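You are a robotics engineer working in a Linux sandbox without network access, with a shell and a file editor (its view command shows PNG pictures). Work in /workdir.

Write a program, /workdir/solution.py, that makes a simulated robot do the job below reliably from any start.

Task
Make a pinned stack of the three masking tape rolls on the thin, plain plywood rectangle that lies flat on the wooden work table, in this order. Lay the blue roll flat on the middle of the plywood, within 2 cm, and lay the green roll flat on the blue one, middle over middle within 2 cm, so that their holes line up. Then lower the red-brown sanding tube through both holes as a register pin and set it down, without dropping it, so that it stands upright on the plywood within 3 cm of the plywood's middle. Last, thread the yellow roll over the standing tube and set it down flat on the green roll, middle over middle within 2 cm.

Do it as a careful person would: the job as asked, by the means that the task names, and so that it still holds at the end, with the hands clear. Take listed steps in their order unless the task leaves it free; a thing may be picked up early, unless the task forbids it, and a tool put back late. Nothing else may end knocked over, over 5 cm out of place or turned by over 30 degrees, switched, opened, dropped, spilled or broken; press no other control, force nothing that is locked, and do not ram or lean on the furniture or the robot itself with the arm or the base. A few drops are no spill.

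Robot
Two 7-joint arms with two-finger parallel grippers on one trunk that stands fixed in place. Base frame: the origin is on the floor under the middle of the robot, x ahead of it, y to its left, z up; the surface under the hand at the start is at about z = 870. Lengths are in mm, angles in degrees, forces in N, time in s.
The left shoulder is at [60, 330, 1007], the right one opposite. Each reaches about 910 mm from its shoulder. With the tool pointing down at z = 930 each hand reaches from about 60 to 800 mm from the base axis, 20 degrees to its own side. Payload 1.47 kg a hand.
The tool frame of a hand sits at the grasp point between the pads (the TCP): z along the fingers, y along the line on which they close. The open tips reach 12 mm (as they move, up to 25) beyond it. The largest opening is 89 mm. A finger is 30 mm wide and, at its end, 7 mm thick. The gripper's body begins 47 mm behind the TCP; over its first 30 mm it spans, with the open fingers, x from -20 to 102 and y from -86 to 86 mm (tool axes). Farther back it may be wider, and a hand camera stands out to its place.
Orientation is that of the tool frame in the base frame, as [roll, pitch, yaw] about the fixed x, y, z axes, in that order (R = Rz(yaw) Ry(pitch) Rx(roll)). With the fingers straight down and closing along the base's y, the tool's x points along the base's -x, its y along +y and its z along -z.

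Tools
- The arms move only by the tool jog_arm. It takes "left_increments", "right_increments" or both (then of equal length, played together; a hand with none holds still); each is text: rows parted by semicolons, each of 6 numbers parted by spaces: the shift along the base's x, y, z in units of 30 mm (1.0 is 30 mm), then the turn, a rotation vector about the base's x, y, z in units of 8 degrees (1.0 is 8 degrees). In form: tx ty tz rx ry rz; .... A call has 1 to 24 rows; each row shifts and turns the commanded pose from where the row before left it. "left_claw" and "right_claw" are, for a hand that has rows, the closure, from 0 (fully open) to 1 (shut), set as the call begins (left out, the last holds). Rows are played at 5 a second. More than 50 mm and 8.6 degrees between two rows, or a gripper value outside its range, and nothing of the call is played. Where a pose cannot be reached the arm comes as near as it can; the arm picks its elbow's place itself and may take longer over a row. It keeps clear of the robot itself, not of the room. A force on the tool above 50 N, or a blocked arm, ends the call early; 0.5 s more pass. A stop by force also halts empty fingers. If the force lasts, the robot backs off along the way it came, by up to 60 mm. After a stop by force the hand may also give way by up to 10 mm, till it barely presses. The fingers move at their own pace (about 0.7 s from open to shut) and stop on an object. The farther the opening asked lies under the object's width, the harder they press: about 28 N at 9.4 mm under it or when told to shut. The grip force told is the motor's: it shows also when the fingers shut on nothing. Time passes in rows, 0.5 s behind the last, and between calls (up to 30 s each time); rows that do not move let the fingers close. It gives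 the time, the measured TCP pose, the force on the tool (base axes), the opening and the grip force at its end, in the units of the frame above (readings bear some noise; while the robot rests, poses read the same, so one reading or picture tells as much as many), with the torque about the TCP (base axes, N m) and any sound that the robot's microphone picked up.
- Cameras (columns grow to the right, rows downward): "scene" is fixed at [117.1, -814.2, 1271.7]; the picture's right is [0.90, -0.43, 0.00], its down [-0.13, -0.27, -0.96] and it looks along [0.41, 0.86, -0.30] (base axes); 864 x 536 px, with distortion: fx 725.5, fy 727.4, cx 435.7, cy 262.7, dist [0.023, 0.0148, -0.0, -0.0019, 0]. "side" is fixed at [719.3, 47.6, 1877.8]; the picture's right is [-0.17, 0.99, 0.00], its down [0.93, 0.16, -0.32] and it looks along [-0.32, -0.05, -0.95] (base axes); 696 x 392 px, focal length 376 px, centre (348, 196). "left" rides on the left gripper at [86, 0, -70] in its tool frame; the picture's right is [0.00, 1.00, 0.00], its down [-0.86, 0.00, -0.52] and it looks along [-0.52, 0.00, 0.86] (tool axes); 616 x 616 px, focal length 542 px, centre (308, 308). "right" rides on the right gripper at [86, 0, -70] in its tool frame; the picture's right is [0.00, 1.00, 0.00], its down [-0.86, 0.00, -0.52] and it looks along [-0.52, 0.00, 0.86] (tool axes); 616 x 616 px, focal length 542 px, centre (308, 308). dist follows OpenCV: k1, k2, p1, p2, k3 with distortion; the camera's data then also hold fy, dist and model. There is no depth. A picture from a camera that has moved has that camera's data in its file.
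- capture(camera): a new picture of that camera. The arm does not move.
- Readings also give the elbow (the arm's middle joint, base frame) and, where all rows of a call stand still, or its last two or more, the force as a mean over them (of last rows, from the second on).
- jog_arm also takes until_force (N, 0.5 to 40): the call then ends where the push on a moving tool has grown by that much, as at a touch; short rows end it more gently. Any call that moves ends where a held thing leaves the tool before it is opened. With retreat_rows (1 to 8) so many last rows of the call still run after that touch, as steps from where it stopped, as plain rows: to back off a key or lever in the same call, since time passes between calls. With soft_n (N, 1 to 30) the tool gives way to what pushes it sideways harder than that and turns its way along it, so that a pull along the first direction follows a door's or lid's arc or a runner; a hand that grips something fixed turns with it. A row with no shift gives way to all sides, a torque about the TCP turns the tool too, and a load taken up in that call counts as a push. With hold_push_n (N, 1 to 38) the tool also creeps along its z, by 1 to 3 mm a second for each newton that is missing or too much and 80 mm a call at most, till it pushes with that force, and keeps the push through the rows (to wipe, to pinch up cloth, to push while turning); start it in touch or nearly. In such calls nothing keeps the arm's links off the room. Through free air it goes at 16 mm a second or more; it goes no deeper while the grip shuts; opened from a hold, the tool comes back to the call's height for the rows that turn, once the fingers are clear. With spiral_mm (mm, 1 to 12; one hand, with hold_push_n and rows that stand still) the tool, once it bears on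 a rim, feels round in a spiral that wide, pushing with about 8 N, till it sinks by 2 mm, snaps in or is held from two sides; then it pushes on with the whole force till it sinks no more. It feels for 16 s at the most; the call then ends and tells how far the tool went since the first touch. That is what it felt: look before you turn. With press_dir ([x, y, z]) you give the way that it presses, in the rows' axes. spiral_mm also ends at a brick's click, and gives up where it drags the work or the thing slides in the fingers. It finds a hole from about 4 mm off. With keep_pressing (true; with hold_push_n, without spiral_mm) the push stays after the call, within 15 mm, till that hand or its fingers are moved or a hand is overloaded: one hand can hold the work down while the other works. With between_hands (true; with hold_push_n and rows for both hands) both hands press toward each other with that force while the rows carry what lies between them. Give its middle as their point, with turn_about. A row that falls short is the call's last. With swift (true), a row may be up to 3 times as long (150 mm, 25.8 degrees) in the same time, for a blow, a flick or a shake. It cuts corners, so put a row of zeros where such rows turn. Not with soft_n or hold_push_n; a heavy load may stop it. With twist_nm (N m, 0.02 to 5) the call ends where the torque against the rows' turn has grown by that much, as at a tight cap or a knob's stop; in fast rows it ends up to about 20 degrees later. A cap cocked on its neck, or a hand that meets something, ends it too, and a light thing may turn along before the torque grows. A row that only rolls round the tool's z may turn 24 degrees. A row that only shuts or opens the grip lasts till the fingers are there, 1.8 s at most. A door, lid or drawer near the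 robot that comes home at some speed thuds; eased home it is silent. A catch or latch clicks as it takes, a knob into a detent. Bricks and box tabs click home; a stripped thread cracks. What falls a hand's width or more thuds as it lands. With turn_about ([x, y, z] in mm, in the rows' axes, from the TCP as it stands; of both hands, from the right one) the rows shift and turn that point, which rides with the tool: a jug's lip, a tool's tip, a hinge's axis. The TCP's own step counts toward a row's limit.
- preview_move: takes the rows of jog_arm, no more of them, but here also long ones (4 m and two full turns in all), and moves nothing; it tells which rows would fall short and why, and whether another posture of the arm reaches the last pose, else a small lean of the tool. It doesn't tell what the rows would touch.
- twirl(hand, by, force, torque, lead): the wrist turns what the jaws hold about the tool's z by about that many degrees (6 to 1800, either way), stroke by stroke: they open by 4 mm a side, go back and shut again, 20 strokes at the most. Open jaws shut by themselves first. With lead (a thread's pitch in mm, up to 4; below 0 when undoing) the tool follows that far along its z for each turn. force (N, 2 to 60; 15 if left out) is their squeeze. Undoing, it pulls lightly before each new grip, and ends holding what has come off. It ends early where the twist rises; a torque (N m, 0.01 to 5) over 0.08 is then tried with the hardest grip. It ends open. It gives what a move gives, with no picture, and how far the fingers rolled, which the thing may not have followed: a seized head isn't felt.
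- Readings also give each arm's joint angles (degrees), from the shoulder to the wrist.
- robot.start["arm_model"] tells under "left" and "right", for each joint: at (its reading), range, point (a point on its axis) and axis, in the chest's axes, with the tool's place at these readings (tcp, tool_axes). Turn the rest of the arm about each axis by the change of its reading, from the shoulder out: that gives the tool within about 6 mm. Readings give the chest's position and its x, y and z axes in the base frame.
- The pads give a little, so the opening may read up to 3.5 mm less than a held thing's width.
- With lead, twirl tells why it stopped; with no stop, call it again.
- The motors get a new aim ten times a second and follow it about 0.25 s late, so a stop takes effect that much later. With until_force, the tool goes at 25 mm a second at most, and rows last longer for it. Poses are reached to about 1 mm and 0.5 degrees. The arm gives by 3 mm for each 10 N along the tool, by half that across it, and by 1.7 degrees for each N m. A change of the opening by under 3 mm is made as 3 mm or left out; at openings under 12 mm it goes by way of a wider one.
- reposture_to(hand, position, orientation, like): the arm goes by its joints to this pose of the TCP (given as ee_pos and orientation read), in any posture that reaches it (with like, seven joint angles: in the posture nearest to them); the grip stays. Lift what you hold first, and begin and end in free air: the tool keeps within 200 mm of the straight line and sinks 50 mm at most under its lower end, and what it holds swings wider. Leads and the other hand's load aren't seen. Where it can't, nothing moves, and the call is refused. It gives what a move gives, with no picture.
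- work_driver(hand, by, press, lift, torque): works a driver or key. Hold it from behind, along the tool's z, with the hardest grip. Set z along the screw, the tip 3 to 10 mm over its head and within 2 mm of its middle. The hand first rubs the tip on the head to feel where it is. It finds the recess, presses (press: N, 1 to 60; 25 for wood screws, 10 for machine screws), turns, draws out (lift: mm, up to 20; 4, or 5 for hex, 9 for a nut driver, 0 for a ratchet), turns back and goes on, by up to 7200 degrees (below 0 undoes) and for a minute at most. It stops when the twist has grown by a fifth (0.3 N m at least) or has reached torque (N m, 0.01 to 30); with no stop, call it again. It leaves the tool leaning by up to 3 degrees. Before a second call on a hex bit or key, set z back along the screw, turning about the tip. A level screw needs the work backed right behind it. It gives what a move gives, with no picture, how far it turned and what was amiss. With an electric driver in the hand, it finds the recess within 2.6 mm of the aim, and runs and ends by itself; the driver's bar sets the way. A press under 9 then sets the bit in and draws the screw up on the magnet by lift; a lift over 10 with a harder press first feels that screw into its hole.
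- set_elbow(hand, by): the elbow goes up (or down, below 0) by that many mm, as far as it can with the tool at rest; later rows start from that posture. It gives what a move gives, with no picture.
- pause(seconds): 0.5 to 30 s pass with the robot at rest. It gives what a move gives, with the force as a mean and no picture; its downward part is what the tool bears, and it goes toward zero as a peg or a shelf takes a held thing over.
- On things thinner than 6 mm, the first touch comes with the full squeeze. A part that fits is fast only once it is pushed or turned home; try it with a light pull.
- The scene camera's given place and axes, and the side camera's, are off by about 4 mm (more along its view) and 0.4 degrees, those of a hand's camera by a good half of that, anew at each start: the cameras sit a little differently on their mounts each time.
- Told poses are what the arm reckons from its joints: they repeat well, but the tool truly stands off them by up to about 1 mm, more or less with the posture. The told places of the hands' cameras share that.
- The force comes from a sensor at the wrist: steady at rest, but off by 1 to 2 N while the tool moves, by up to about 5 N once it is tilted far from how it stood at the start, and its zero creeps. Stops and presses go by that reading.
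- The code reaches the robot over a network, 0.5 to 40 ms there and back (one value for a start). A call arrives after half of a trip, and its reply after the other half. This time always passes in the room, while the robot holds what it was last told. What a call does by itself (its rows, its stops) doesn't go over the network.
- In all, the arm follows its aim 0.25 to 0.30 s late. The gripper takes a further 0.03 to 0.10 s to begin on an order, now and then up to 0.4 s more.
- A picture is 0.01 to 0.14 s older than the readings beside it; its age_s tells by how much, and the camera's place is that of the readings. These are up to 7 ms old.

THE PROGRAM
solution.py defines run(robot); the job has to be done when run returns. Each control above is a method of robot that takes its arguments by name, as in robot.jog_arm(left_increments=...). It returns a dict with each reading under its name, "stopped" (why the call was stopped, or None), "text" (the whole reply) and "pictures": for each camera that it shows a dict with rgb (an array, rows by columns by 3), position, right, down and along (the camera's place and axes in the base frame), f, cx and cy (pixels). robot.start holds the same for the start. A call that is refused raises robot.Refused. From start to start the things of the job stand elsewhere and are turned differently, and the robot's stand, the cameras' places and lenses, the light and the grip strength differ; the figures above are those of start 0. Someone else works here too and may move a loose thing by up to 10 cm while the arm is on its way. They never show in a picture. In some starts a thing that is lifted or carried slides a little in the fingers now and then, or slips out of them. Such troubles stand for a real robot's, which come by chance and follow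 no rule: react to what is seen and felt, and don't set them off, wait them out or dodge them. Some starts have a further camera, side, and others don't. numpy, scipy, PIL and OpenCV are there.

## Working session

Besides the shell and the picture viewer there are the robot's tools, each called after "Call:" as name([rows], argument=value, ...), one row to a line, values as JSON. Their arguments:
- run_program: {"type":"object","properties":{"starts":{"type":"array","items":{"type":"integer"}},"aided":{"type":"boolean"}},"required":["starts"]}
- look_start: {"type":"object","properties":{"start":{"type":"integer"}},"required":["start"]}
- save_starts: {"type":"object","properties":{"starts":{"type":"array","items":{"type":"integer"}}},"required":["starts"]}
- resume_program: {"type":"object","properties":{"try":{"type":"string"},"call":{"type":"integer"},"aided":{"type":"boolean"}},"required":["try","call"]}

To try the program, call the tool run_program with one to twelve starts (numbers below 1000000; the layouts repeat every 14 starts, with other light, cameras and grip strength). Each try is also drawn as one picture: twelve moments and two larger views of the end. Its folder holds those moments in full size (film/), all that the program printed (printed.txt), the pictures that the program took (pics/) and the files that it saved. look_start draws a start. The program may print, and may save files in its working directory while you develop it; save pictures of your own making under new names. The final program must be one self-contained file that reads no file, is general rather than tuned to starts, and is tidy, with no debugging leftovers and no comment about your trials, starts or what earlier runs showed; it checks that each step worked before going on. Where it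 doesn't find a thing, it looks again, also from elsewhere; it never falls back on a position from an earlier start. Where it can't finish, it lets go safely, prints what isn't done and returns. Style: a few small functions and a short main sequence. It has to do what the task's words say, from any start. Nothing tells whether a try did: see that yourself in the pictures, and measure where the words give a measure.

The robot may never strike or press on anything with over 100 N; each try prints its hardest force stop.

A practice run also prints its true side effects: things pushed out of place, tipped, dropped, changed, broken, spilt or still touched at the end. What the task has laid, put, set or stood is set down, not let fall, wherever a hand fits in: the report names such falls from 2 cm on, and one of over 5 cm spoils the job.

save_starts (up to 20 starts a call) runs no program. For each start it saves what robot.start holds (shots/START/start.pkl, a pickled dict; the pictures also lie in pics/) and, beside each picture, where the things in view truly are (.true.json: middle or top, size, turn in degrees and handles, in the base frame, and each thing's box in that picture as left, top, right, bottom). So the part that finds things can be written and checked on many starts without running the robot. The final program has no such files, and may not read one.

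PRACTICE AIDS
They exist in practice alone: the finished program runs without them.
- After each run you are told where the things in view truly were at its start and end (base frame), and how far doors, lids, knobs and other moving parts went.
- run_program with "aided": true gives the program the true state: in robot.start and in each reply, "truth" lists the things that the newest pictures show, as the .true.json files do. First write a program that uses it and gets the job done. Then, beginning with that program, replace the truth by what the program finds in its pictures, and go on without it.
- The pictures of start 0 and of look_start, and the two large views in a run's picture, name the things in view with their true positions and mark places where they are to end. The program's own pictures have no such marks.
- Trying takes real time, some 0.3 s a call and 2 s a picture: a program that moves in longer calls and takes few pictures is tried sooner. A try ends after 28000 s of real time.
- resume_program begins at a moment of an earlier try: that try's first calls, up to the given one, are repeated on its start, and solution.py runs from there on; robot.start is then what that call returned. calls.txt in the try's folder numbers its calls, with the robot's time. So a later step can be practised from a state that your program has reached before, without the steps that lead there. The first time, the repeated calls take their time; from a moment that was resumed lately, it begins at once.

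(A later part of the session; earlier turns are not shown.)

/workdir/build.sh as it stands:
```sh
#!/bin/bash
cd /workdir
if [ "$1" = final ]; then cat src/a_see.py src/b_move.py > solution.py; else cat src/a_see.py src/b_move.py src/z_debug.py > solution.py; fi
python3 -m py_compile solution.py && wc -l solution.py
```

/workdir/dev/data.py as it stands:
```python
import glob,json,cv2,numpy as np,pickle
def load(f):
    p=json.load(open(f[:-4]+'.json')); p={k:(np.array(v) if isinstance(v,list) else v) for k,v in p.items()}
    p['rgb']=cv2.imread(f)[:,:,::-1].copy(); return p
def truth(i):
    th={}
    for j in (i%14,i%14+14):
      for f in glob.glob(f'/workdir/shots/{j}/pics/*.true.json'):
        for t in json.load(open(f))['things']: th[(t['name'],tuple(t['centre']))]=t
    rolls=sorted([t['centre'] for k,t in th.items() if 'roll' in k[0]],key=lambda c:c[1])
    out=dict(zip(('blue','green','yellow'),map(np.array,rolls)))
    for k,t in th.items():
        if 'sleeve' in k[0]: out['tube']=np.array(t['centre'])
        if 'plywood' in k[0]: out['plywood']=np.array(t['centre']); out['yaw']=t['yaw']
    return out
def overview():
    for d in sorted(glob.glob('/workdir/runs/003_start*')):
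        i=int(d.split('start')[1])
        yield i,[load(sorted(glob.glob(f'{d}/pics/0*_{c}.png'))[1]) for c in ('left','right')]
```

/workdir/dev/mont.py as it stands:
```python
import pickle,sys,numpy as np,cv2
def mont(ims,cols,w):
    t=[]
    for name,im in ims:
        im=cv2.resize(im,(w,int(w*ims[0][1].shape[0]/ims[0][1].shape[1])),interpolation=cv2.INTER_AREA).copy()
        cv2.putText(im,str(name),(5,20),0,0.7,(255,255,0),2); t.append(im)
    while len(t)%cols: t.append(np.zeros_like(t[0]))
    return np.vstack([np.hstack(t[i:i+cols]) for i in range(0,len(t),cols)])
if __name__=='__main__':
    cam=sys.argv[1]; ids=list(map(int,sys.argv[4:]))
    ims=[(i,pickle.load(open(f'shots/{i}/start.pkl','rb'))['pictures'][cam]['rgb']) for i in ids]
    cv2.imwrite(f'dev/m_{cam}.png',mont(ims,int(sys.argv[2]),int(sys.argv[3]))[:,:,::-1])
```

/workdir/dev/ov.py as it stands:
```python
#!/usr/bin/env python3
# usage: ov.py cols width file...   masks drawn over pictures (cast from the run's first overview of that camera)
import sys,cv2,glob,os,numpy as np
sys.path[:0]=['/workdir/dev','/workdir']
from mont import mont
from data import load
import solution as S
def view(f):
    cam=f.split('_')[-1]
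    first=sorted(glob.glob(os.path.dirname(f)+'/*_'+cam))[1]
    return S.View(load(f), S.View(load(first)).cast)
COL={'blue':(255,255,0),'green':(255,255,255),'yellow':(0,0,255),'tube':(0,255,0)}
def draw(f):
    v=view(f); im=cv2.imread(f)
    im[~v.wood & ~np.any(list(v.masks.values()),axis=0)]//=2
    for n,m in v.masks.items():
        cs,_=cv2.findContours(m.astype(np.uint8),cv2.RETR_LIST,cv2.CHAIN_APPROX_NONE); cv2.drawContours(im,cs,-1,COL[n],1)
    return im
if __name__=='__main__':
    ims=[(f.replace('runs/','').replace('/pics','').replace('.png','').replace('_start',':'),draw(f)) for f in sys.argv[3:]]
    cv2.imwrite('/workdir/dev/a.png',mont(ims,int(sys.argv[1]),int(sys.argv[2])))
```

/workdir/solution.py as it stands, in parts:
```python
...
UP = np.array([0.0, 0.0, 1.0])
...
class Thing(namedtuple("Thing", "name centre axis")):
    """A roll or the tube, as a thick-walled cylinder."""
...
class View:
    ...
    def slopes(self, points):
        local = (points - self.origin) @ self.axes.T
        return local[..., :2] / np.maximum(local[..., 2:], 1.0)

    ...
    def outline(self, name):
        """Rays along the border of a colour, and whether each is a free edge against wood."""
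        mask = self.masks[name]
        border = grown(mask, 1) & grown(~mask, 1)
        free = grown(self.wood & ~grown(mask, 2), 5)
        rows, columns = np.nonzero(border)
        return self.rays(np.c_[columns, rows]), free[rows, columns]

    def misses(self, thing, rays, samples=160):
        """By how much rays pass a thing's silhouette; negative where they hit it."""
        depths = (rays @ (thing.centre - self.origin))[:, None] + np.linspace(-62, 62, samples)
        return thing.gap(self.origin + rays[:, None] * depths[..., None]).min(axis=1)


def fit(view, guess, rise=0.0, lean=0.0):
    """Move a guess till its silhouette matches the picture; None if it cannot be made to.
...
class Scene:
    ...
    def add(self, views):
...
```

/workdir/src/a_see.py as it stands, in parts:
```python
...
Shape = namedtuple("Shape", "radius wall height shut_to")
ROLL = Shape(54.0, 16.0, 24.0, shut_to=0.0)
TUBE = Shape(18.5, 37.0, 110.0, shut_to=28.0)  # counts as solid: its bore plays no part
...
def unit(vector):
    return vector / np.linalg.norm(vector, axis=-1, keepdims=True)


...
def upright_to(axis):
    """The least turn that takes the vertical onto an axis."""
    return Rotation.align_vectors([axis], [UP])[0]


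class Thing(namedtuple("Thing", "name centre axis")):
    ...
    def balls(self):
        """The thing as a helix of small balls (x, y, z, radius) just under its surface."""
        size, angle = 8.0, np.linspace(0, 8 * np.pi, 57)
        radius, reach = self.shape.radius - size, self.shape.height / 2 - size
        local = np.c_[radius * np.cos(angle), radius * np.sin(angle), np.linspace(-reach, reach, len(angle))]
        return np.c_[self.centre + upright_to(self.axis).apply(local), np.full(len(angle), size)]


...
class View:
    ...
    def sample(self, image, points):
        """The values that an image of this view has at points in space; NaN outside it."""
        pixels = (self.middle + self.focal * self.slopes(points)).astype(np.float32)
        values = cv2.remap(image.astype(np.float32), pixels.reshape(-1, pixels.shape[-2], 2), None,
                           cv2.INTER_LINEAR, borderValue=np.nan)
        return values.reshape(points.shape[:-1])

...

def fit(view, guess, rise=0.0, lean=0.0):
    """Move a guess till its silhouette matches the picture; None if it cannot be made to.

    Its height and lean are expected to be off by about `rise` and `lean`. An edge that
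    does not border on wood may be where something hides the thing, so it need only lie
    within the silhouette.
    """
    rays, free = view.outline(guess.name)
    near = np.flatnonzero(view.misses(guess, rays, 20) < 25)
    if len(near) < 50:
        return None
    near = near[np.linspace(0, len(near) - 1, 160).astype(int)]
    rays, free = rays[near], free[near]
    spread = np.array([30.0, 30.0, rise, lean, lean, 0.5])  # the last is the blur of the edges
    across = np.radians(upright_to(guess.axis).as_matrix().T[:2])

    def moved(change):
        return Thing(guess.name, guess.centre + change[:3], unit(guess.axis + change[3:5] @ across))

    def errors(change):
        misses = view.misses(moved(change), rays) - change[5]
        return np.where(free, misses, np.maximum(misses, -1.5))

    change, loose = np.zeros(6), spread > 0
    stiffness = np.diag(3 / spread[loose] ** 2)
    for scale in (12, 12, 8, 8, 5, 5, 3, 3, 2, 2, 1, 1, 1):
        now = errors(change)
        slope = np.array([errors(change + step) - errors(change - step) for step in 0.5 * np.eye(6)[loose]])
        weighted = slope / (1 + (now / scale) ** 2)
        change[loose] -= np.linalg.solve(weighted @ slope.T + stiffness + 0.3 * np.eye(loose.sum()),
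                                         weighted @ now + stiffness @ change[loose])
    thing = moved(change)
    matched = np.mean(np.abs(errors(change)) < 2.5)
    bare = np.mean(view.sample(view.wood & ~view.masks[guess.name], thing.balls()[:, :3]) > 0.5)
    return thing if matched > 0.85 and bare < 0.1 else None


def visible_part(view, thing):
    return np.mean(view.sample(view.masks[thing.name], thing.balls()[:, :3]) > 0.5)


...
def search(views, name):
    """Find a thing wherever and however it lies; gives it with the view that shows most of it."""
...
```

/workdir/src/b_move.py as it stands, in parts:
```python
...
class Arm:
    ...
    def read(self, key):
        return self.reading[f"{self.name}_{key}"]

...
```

View /workdir/dev/a.png

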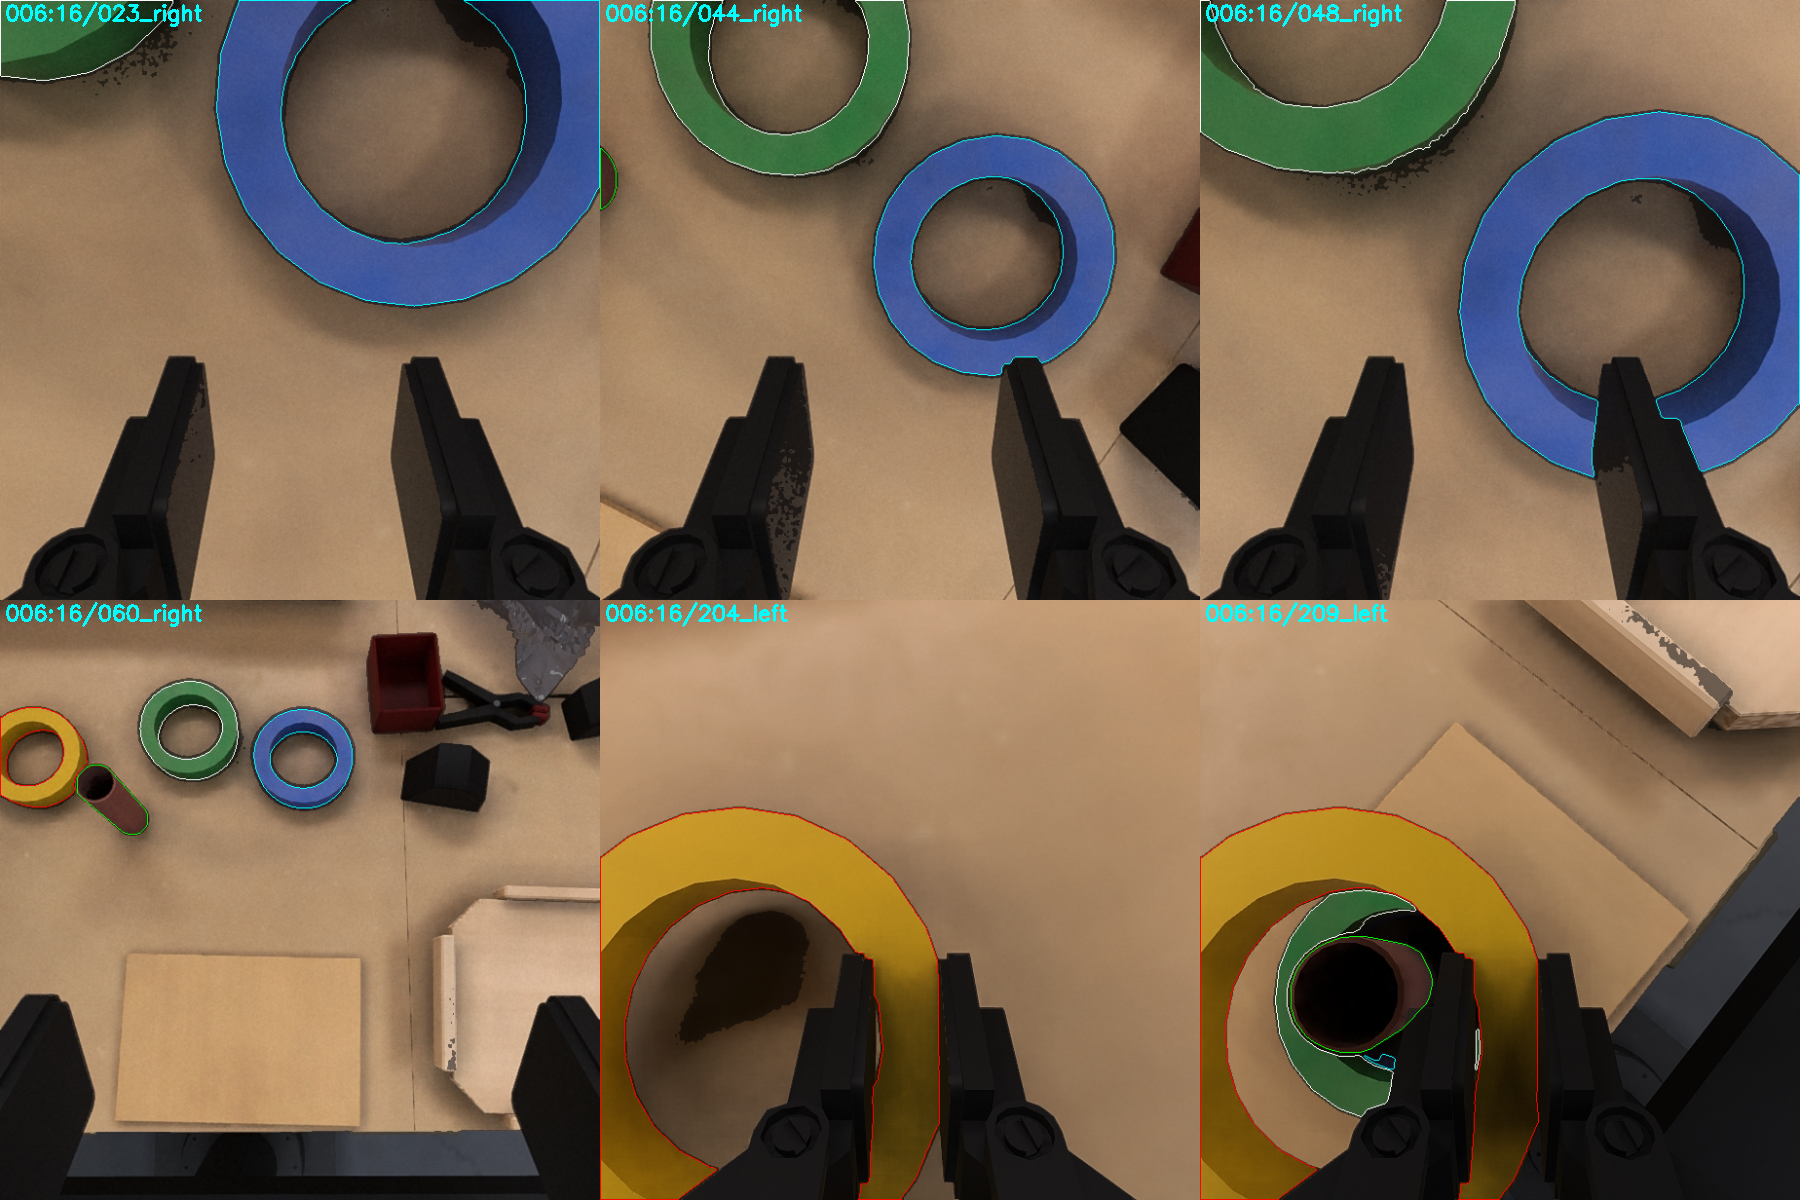

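```bash
cd /workdir; cat > dev/ds.py <<'E'
"""Labelled pictures from aided runs."""
import sys,glob,pickle,os,numpy as np
sys.path[:0]=['/workdir/dev','/workdir']
from data import load
def items(pattern):
    for d in sorted(glob.glob('/workdir/runs/'+pattern)):
        if not os.path.exists(d+'/truth.pkl'): continue
        L=pickle.load(open(d+'/truth.pkl','rb'))
        fs=[f for f in sorted(glob.glob(d+'/pics/*.png'),key=lambda f:int(os.path.basename(f).split('_')[0])) if '/000_' not in f]
        if len(fs)!=len(L): print('mismatch',d,len(fs),len(L)); continue
        for f,(n,cam,T) in zip(fs,L): yield f,n,cam,T
if __name__=='__main__':
    S=set()
    for f,n,cam,T in items('00[56]*'):
        for t in T or []:
            if ('roll' in t['name'] or 'sleeve' in t['name'] or 'plywood' in t['name']) and t['tilt']==0: S.add((t['name'],tuple(map(float,t['size']))))
    print(S); print(T[0])
E
python3 dev/ds.py; cat > dev/t8.py <<'E'
import sys,numpy as np,cv2
sys.path[:0]=['/workdir/dev','/workdir']
from ov import view
from mont import mont
import solution as S
from solution import *
ims=[]
for f,n,c in [('048_right','blue',(669,-142,882)),('060_right','blue',(667,-144,882)),('204_left','yellow',(668,152,905))]:
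    f='runs/006_start16/pics/'+f+'.png'; v=view(f); g=Thing(n,np.array(c,float),UP)
    rays,free=v.outline(n)
    from scipy.optimize import least_squares
    rays,free=rays[::5],free[::5]
    def e(x):
        m=v.misses(g._replace(centre=g.centre+np.r_[x[:2],0]),rays); return np.where(free,m,np.maximum(m,-1.5))
    r=least_squares(e,np.zeros(2),loss='cauchy',diff_step=None,x_scale=1,jac=lambda x:np.array([(e(x+d)-e(x-d))/1 for d in np.eye(2)*.5]).T); E=e(r.x)
    print(r.x,np.mean(np.abs(E)<2.5),np.percentile(E[free],[5,25,50,75,95]).round(1),fit(v,g))
    im=cv2.imread(f); px=v.middle+v.focal*v.slopes(v.origin+100*rays)
    for p,x,fr in zip(px,E,free): cv2.circle(im,tuple(map(int,p)),int(1+abs(x)*1.5) ,(0,0,255) if x>0 else (0,255,0),-1 if fr else 1)
    ims.append(('',im))
cv2.imwrite('dev/a.png',mont(ims,3,600))
E
python3 dev/t8.py
```

```text
{('plywood template', (250.0, 170.0, 6.0)), ('sanding sleeve', (37.0, 37.0, 110.0)), ('masking tape roll', (110.0, 110.0, 24.0))}
{'name': 'masking tape roll', 'centre': [377.0, -137.0, 888.0], 'size': [110.0, 110.0, 24.0], 'yaw': 126.0, 'tilt': 0, 'foot_top_z': [876.0, 900.0]}
[0.32518419 1.08495611] 0.7516666666666667 [-2.9 -0.   1.   2.   3.7] None
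[3.97884231 0.36228888] 1.0 [-1.  -0.3  0.2  0.7  1.5] Thing(name='blue', centre=array([ 670.9232297 , -143.72524052,  882.        ]), axis=array([0., 0., 1.]))
[-0.43041877  0.9720293 ] 0.7850799289520426 [-2.4 -0.6  0.3  2.2  4.5] None
```

View /workdir/dev/a.png

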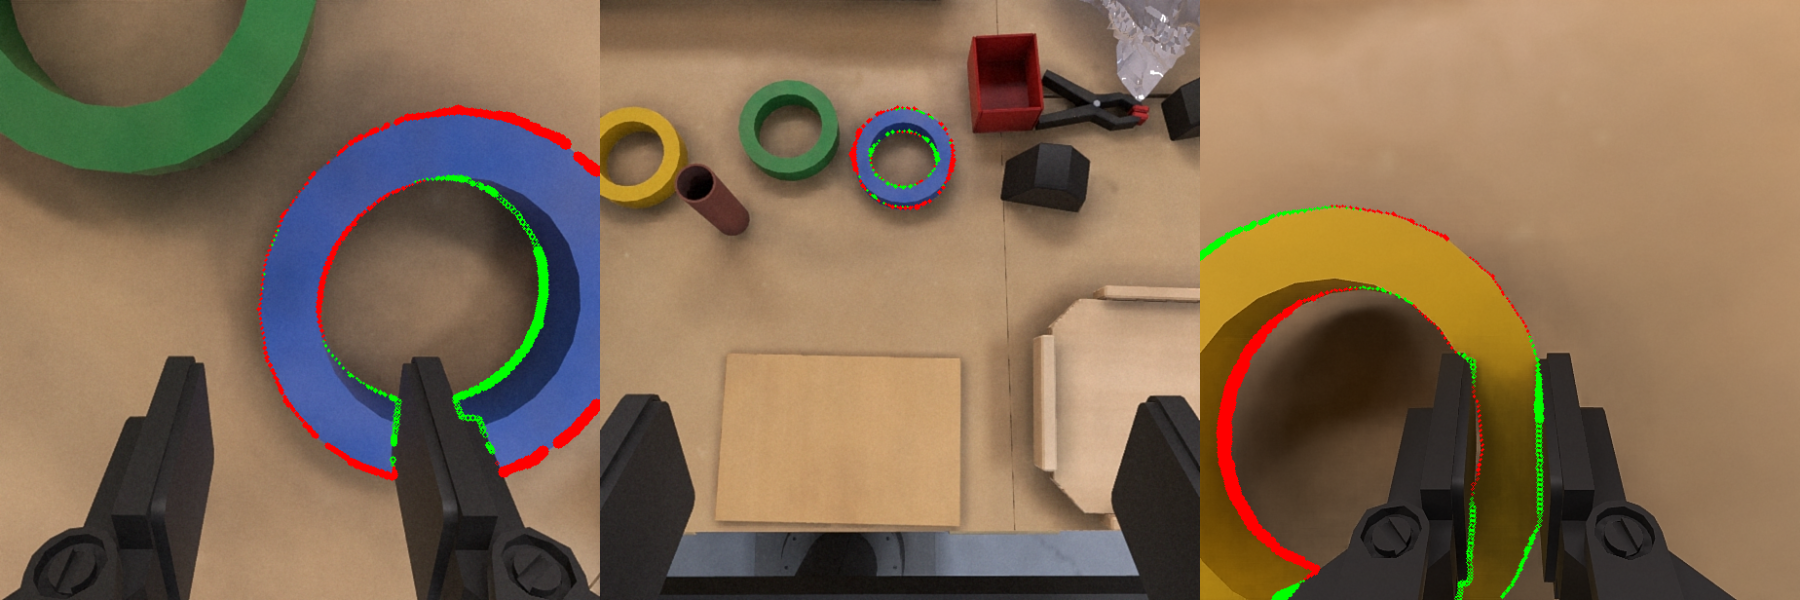

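```bash
cd /workdir; python3 - <<'E'
p='src/a_see.py'; s=open(p).read()
a=s.index("def fit(view"); b=s.index("def visible_part")
s=s[:a]+'''def fit(view, guess, rise=0.0, lean=0.0):
    """Move a guess till its silhouette matches the picture; None if it cannot be made to.

    Its height and lean are expected to be off by about `rise` and `lean`. An edge that
    does not border on wood may be where something hides the thing, so it need only lie
    within the silhouette.
    """
    rays, free = view.outline(guess.name)
    near = np.flatnonzero(view.misses(guess, rays, 20) < 25)
    if len(near) < 50:
        return None
    near = near[np.linspace(0, len(near) - 1, 160).astype(int)]
    rays, free = rays[near], free[near]
    # The last two unknowns are the camera's error along its view and the blur of the edges.
    spread = np.array([30.0, 30.0, rise, lean, lean, 2.5, 0.5])
    across = np.radians(upright_to(guess.axis).as_matrix().T[:2])

    def moved(change, farther=0.0):
        centre = guess.centre + change[:3] + farther * view.axes[2]
        return Thing(guess.name, centre, unit(guess.axis + change[3:5] @ across))

    def errors(change):
        misses = view.misses(moved(change, change[5]), rays) - change[6]
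        return np.where(free, misses, np.maximum(misses, -1.5))

    change, loose = np.zeros(len(spread)), spread > 0
    stiffness = np.diag(3 / spread[loose] ** 2)
    for scale in (12, 12, 8, 8, 5, 5, 3, 3, 2, 2, 1, 1, 1):
        now = errors(change)
        slope = np.array([errors(change + step) - errors(change - step) for step in np.diag(loose / 2)[loose]])
        weighted = slope / (1 + (now / scale) ** 2)
        change[loose] -= np.linalg.solve(weighted @ slope.T + stiffness + 0.3 * np.eye(loose.sum()),
                                         weighted @ now + stiffness @ change[loose])
    thing = moved(change)
    matched = np.mean(np.abs(errors(change)) < 2.5)
    bare = np.mean(view.sample(view.wood & ~view.masks[guess.name], thing.balls()[:, :3]) > 0.5)
    return thing if matched > 0.85 and bare < 0.1 and abs(change[5]) < 12 else None


'''+s[b:]
open(p,'w').write(s)
E
cat > dev/t9.py <<'E'
"""Stiff and loose fits from near the truth over all labelled pictures."""
import sys,os,pickle,numpy as np,cv2,types
sys.path[:0]=['/workdir/dev']
src=open('/workdir/src/a_see.py').read().replace("    return thing if matched","    DBG[:]=[matched,bare,change[5],change[6],free.mean(),thing]\n    return thing if matched")
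S=types.ModuleType('solution'); S.DBG=[]; exec(src,S.__dict__); sys.modules['solution']=S
from ds import items
from ov import view
from multiprocessing import Pool
cv2.setNumThreads(1)
def job(a):
    f,n,cam,T=a; v=view(f); out=[]; rng=np.random.default_rng(n)
    for t in T:
        if 'roll' not in t['name'] and 'sleeve' not in t['name']: continue
        if t['tilt']>2: continue
        c=np.array(t['centre']); names=['tube'] if 'sleeve' in t['name'] else ['blue','green','yellow']
        vp,name=max((S.visible_part(v,S.Thing(nm,c,S.UP)),nm) for nm in names)
        if vp<0.3: continue
        g=S.Thing(name,c+np.r_[rng.uniform(-6,6,2),0],S.UP); S.DBG[:]=[]
        ok=S.fit(v,g) is not None
        if not S.DBG: continue
        D=list(S.DBG); dist=np.linalg.norm(c-v.origin)
        lo=S.fit(v,g,8,8) if dist<160 else None
        out.append(dict(f=f,name=name,ok=ok,vp=vp,dist=dist,matched=D[0],bare=D[1],depth=D[2],blur=D[3],free=D[4],err=D[5].centre-c,c=c,lo=lo and (lo.centre-c,lo.lean,v.axes@(lo.axis-S.UP))))
    return out
if __name__=='__main__':
    its=list(items(sys.argv[1]))[::int(sys.argv[2])]
    with Pool(2) as P: R=[r for o in P.map(job,its) for r in o]
    pickle.dump(R,open('/workdir/dev/fits.pkl','wb'))
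    np.set_printoptions(precision=2,suppress=True,linewidth=200)
    for name in S.SEATS:
        for lo,hi in ((0,160),(160,400),(400,900)):
            r=[x for x in R if x['name']==name and lo<x['dist']<=hi]
            if r: print(name,hi,len(r),'fail',sum(not x['ok'] for x in r),'matched',np.percentile([x['matched'] for x in r],[0,5,50]),'depth',np.percentile([x['depth'] for x in r],[0,50,100]),'blur',np.median([x['blur'] for x in r]).round(2),'err',np.percentile([np.hypot(*x['err'][:2]) for x in r],[50,95,100]))
        r=[x['lo'] for x in R if x['name']==name and x['lo']]
        print('   loose: lean',np.percentile([x[1] for x in r],[50,90,100]),'dz',np.percentile([x[0][2] for x in r],[0,50,100]),'axis err cam',np.degrees(np.mean([x[2] for x in r],0)),np.degrees(np.std([x[2] for x in r],0)))
    for x in [x for x in R if not x['ok']][:25]: print(x['f'][14:],x['name'],x['c'],f"vp{x['vp']:.2f} d{x['dist']:.0f} m{x['matched']:.2f} b{x['bare']:.2f} z{x['depth']:.1f}")
E
export OMP_NUM_THREADS=1 OPENBLAS_NUM_THREADS=1; time python3 dev/t9.py '00[56]*' 2
```

```text
blue 160 19 fail 0 matched [0.96 0.96 0.99] depth [-1.4   1.    4.88] blur 0.22 err [1.75 4.68 5.4 ]
blue 400 26 fail 0 matched [0.99 1.   1.  ] depth [-8.26 -1.84  1.99] blur 0.2 err [2.02 4.39 4.48]
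blue 900 33 fail 0 matched [1. 1. 1.] depth [-2.91 -0.36  1.27] blur -0.1 err [2.49 5.17 6.17]
   loose: lean [3.1  4.42 5.22] dz [-6.59 -1.89  1.75] axis err cam [ 2.01 -1.26 -0.18] [1.93 1.16 0.17]
green 160 32 fail 0 matched [0.99 0.99 1.  ] depth [-4.97  2.38  5.54] blur 0.32 err [2.17 4.74 5.2 ]
green 400 128 fail 38 matched [0.71 0.78 0.98] depth [-20.36  -4.19   2.05] blur 0.54 err [ 2.9   7.29 13.82]
green 900 117 fail 0 matched [0.89 0.94 1.  ] depth [-8.45 -0.6   2.69] blur 0.28 err [ 2.59 11.98 15.65]
   loose: lean [4.26 4.79 5.2 ] dz [-4.99 -1.59  4.7 ] axis err cam [ 0.56 -1.44 -0.18] [3.45 1.04 0.18]
tube 160 51 fail 0 matched [0.95 0.96 1.  ] depth [-3.81 -1.07  1.04] blur 0.2 err [2.28 4.37 6.28]
tube 400 50 fail 0 matched [0.94 0.96 1.  ] depth [-1.97 -0.61  1.05] blur 0.17 err [2.38 4.12 5.17]
tube 900 75 fail 0 matched [0.97 1.   1.  ] depth [-2.1  -0.12  1.17] blur -0.05 err [ 2.59 13.47 27.73]
   loose: lean [ 1.36  4.91 13.8 ] dz [-1.91  2.12  8.15] axis err cam [ 0.41 -0.45 -0.02] [2.81 1.52 0.34]
yellow 160 37 fail 0 matched [0.9  0.94 0.98] depth [-5.45  1.17  6.77] blur 0.32 err [2.71 4.19 4.49]
yellow 400 108 fail 68 matched [0.32 0.36 0.71] depth [-24.77 -10.05   1.62] blur 1.89 err [ 4.61 11.05 21.63]
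yellow 900 117 fail 0 matched [0.88 0.97 1.  ] depth [-10.91  -1.86   1.9 ] blur 0.5 err [ 2.98 10.05 15.82]
   loose: lean [4.8  6.2  6.95] dz [-3.88  0.55  7.8 ] axis err cam [-2.79 -0.24  0.22] [3.21 2.09 0.27]
005_start0/pics/104_left.png green [ 459. -150.  888.] vp0.60 d174 m0.72 b0.00 z-10.4
005_start0/pics/216_right.png yellow [ 461. -151.  912.] vp0.53 d292 m0.94 b0.07 z-14.7
005_start0/pics/253_right.png green [ 459. -150.  888.] vp0.95 d239 m0.97 b0.00 z-17.9
005_start0/pics/284_left.png green [ 459. -150.  888.] vp0.86 d289 m0.99 b0.07 z-17.1
005_start0/pics/292_left.png green [ 459. -150.  888.] vp0.46 d185 m0.71 b0.00 z-8.0
005_start0/pics/302_left.png green [ 459. -150.  888.] vp0.46 d176 m0.83 b0.00 z-9.2
005_start0/pics/343_left.png green [ 459. -150.  888.] vp0.70 d203 m1.00 b0.00 z-12.3
005_start0/pics/376_left.png yellow [ 459. -150.  888.] vp0.42 d265 m0.42 b0.00 z-9.5
005_start0/pics/376_left.png yellow [ 460. -149.  912.] vp0.42 d241 m0.46 b0.00 z-17.2
005_start0/pics/384_left.png yellow [ 459. -150.  888.] vp0.49 d201 m0.60 b0.00 z-10.4
005_start0/pics/384_left.png yellow [ 460. -149.  912.] vp0.53 d178 m0.78 b0.00 z-9.0
005_start10/pics/164_left.png yellow [434. -39. 888.] vp0.42 d261 m0.39 b0.00 z-13.6
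005_start10/pics/164_left.png yellow [435. -37. 912.] vp0.42 d237 m0.45 b0.04 z-19.4
005_start10/pics/172_left.png yellow [434. -39. 888.] vp0.47 d197 m0.61 b0.00 z-12.5
005_start10/pics/172_left.png yellow [435. -37. 912.] vp0.49 d174 m0.76 b0.00 z-9.2
005_start10/pics/196_right.png yellow [434. -39. 888.] vp0.35 d229 m0.61 b0.00 z-14.7
005_start10/pics/196_right.png yellow [435. -37. 912.] vp0.35 d206 m0.79 b0.00 z-15.1
005_start10/pics/264_left.png green [434. -39. 888.] vp0.86 d203 m0.99 b0.00 z-20.4
005_start10/pics/358_left.png yellow [434. -39. 888.] vp0.42 d260 m0.42 b0.00 z-14.2
005_start10/pics/358_left.png yellow [434. -39. 912.] vp0.42 d237 m0.50 b0.00 z-20.9
005_start2/pics/085_right.png green [365. -78. 888.] vp0.61 d175 m0.79 b0.00 z-12.5
005_start2/pics/174_left.png yellow [365. -78. 888.] vp0.42 d263 m0.35 b0.00 z-12.9
005_start2/pics/174_left.png yellow [365. -79. 912.] vp0.42 d240 m0.40 b0.00 z-17.6
005_start3/pics/102_left.png green [386. -57. 888.] vp0.54 d175 m0.71 b0.00 z-11.3
005_start3/pics/192_left.png yellow [386. -57. 888.] vp0.42 d258 m0.42 b0.00 z-11.4
real	1m45.030s
user	2m17.940s
sys	0m5.537s
```

```bash
cd /workdir; python3 - <<'E'
p='dev/t9.py'; s=open(p).read()
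s=s.replace("        vp,name=max(","        if len(names)>1 and c[2] in (888,912) and any('plywood' in u['name'] and np.hypot(*(np.array(u['centre'])-c)[:2])<25 for u in T): names=['blue' if c[2]==888 else 'green']\n        vp,name=max(")
s=s.replace("DBG[:]=[matched,bare,change[5],change[6],free.mean(),thing]","DBG[:]=[matched,bare,change[5],change[6],free.mean(),thing,np.mean(np.log1p(errors(change)[free]**2))]")
s=s.replace("free=D[4],","free=D[4],cost=D[6],")
s=s.replace("if not x['ok']][:25]","if not x['ok'] or np.hypot(*x['err'][:2])>9][:25]").replace("z{x['depth']:.1f}\")","z{x['depth']:.1f}\",x['err'],x['ok'])")
open(p,'w').write(s)
E
cat > dev/t10.py <<'E'
import sys,pickle,numpy as np
sys.path[:0]=['/workdir/dev']
import t9; from t9 import S,view
from multiprocessing import Pool
R=[x for x in pickle.load(open('/workdir/dev/fits.pkl','rb')) if x['name']!='tube' and x['dist']<230 and x['ok'] and x['vp']>0.45][::3]
G=[(54,16,24),(54.5,16,24),(54.5,16.5,24),(54.5,17,24),(54.5,17.5,24),(54.5,16.5,23),(54.5,16.5,25)]
def job(x):
    v=view(x['f']); out=[]
    for g in G:
        S.ROLL=S.Shape(*g,0); t=S.Thing(x['name'],x['c'],S.UP); S.fit(v,t); D=list(S.DBG); S.fit(v,t,8,8)
        out.append([D[6],D[2],D[3],S.DBG[6],S.DBG[5].lean,x['dist']<160])
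    return out
with Pool(2) as P: O=np.array(P.map(job,R))
np.set_printoptions(precision=3,suppress=True)
for k,g in enumerate(G): print(g,'hand',np.nanmean(O[O[:,0,5]>0,k,:5],0),'table',np.nanmean(O[O[:,0,5]==0,k,:5],0))
E
export OMP_NUM_THREADS=1 OPENBLAS_NUM_THREADS=1; python3 dev/t9.py '00[56]*' 2; python3 dev/t10.py
```

```text
blue 160 19 fail 0 matched [0.96 0.96 0.99] depth [-1.4   1.    4.88] blur 0.22 err [1.75 4.68 5.4 ]
blue 400 34 fail 0 matched [0.99 1.   1.  ] depth [-8.26 -0.92  2.83] blur 0.17 err [1.97 4.43 4.53]
blue 900 33 fail 0 matched [1. 1. 1.] depth [-2.91 -0.36  1.27] blur -0.1 err [2.49 5.17 6.17]
   loose: lean [3.1  4.42 5.22] dz [-6.59 -1.89  1.75] axis err cam [ 2.01 -1.26 -0.18] [1.93 1.16 0.17]
green 160 32 fail 0 matched [0.99 0.99 1.  ] depth [-4.97  2.38  5.54] blur 0.32 err [2.17 4.73 5.2 ]
green 400 68 fail 1 matched [0.82 0.93 0.99] depth [-7.55 -0.67  2.05] blur 0.29 err [2.06 4.35 5.23]
green 900 78 fail 0 matched [0.88 0.95 1.  ] depth [-2.59  0.03  2.21] blur 0.16 err [2.07 6.11 6.84]
   loose: lean [4.26 4.79 5.37] dz [-5.42 -1.59  4.7 ] axis err cam [ 0.55 -1.44 -0.18] [3.44 1.05 0.19]
tube 160 51 fail 0 matched [0.95 0.96 1.  ] depth [-3.81 -1.07  1.04] blur 0.2 err [2.28 4.37 6.28]
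tube 400 50 fail 0 matched [0.94 0.96 1.  ] depth [-1.97 -0.6   1.05] blur 0.17 err [2.38 4.12 5.17]
tube 900 75 fail 0 matched [0.97 1.   1.  ] depth [-2.11 -0.12  1.18] blur -0.04 err [ 2.59 13.67 27.73]
   loose: lean [ 2.08  4.67 10.25] dz [-1.93  2.25  8.15] axis err cam [ 0.42 -0.74 -0.08] [2.45 1.53 0.29]
yellow 160 37 fail 0 matched [0.9  0.94 0.98] depth [-5.45  1.17  6.76] blur 0.32 err [2.71 4.19 4.5 ]
yellow 400 39 fail 0 matched [0.9  0.94 0.99] depth [-5.65 -0.96  1.62] blur 0.36 err [2.17 4.2  4.35]
yellow 900 93 fail 0 matched [0.97 0.99 1.  ] depth [-4.46 -1.45  1.9 ] blur 0.44 err [2.63 6.34 7.79]
   loose: lean [4.58 6.18 6.81] dz [-4.11  0.56  6.81] axis err cam [-2.67 -0.34  0.23] [3.23 1.97 0.27]
005_start10/pics/217_left.png tube [441. -36. 931.] vp0.60 d590 m1.00 b0.00 z-0.0 [-2.99 11.4   0.  ] True
005_start10/pics/330_left.png tube [441. -39. 931.] vp0.58 d591 m1.00 b0.00 z-0.1 [-2.86  8.56  0.  ] True
005_start3/pics/163_left.png tube [394. -57. 931.] vp0.46 d588 m1.00 b0.00 z-0.0 [ 4.08 17.6   0.  ] True
005_start3/pics/206_left.png tube [394. -57. 931.] vp0.46 d588 m1.00 b0.00 z-0.0 [ 3.17 20.87  0.  ] True
006_start11/pics/140_right.png tube [374.  47. 931.] vp0.56 d593 m1.00 b0.00 z-0.0 [  3.45 -24.27   0.  ] True
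006_start11/pics/184_right.png tube [374.  47. 931.] vp0.53 d592 m1.00 b0.00 z-0.1 [  3.03 -27.56   0.  ] True
006_start17/pics/136_right.png green [392. -60. 912.] vp0.44 d186 m0.82 b0.00 z-2.1 [0.38 0.66 0.  ] False
(54, 16, 24) hand [0.281 1.407 0.255 0.191 3.604] table [ 0.143 -1.59   0.296  0.142  1.486]
(54.5, 16, 24) hand [0.29  2.374 0.317 0.201 3.7  ] table [ 0.149 -0.017  0.357  0.144  1.776]
(54.5, 16.5, 24) hand [0.282 2.022 0.12  0.189 3.527] table [ 0.14  -0.76   0.15   0.137  1.472]
(54.5, 17, 24) hand [ 0.278  1.615 -0.077  0.186  3.419] table [ 0.136 -1.535 -0.061  0.131  1.282]
(54.5, 17.5, 24) hand [ 0.275  1.258 -0.275  0.179  3.396] table [ 0.134 -2.271 -0.269  0.127  1.13 ]
(54.5, 16.5, 23) hand [0.288 2.077 0.186 0.197 3.712] table [ 0.136 -0.843  0.224  0.132  1.637]
(54.5, 16.5, 25) hand [0.28  1.922 0.055 0.185 3.471] table [ 0.149 -0.674  0.076  0.144  1.339]
numpy/_core/fromnumeric.py:3860: RuntimeWarning: Mean of empty slice.
  return _methods._mean(a, axis=axis, dtype=dtype,
numpy/_core/_methods.py:144: RuntimeWarning: invalid value encountered in scalar divide
  ret = ret.dtype.type(ret / rcount)
numpy/_core/fromnumeric.py:3860: RuntimeWarning: Mean of empty slice.
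  return _methods._mean(a, axis=axis, dtype=dtype,
numpy/_core/_methods.py:144: RuntimeWarning: invalid value encountered in scalar divide
  ret = ret.dtype.type(ret / rcount)
```

```bash
cd /workdir; sed -i 's/ROLL = Shape(54.0, 16.0, 24.0/ROLL = Shape(54.5, 17.0, 24.0/' src/a_see.py; cat > dev/slide.py <<'E'
"""True in-hand motion between looks."""
import sys,re,json,numpy as np
sys.path[:0]=['/workdir/dev']
from ds import items
runs={}
for f,n,cam,T in items(sys.argv[1]): runs.setdefault(f.split('/pics')[0],{})[n]=(f,T)
allv=[]
for d,P in runs.items():
    prev=None
    for l in open(d+'/log.txt'):
        if 'choose_grip' in l: prev=None
        m=re.search(r'#(\d+) .*check_load: (\w+)\[(.*?)\].* w([\d.]+)',l)
        if not m: continue
        f,T=P[int(m[1])]; c=np.array(m[3].split(),float)
        if not T: continue
        t=min((t for t in T if ('sleeve' if m[2]=='tube' else 'roll') in t['name']),key=lambda t:np.linalg.norm(t['centre']-c))
        j=json.load(open(f[:-4]+'.json')); A=np.array([j['right'],j['down'],j['along']]); loc=A@(np.array(t['centre'])-j['position'])
        if prev is not None:
            dv=np.linalg.norm(loc-prev[0]); allv.append(dv)
            if dv>2.6 or abs(t['tilt']-prev[1])>2 or abs(float(m[4])-prev[2])>0.5: print(d[14:],m[1],m[2],(loc-prev[0]).round(1),'tilt',prev[1],t['tilt'],'w',prev[2],m[4])
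        prev=loc,t['tilt'],float(m[4])
print(len(allv),np.percentile(allv,[50,90,100]))
E
python3 dev/slide.py '00[56]*'
```

```text
005_start10 316 yellow [-0.6  0.2 -0.1] tilt 1 6 w 18.4 18.4
005_start2 143 yellow [ 0.7 -0.4  0. ] tilt 2 5 w 14.4 14.4
005_start5 137 yellow [0.7 0.8 0. ] tilt 0 0 w 15.4 14.7
184 [0.86717882 1.28053201 2.50891168]
```

```bash
cd /workdir; ./build.sh
```

```text
859 solution.py
```

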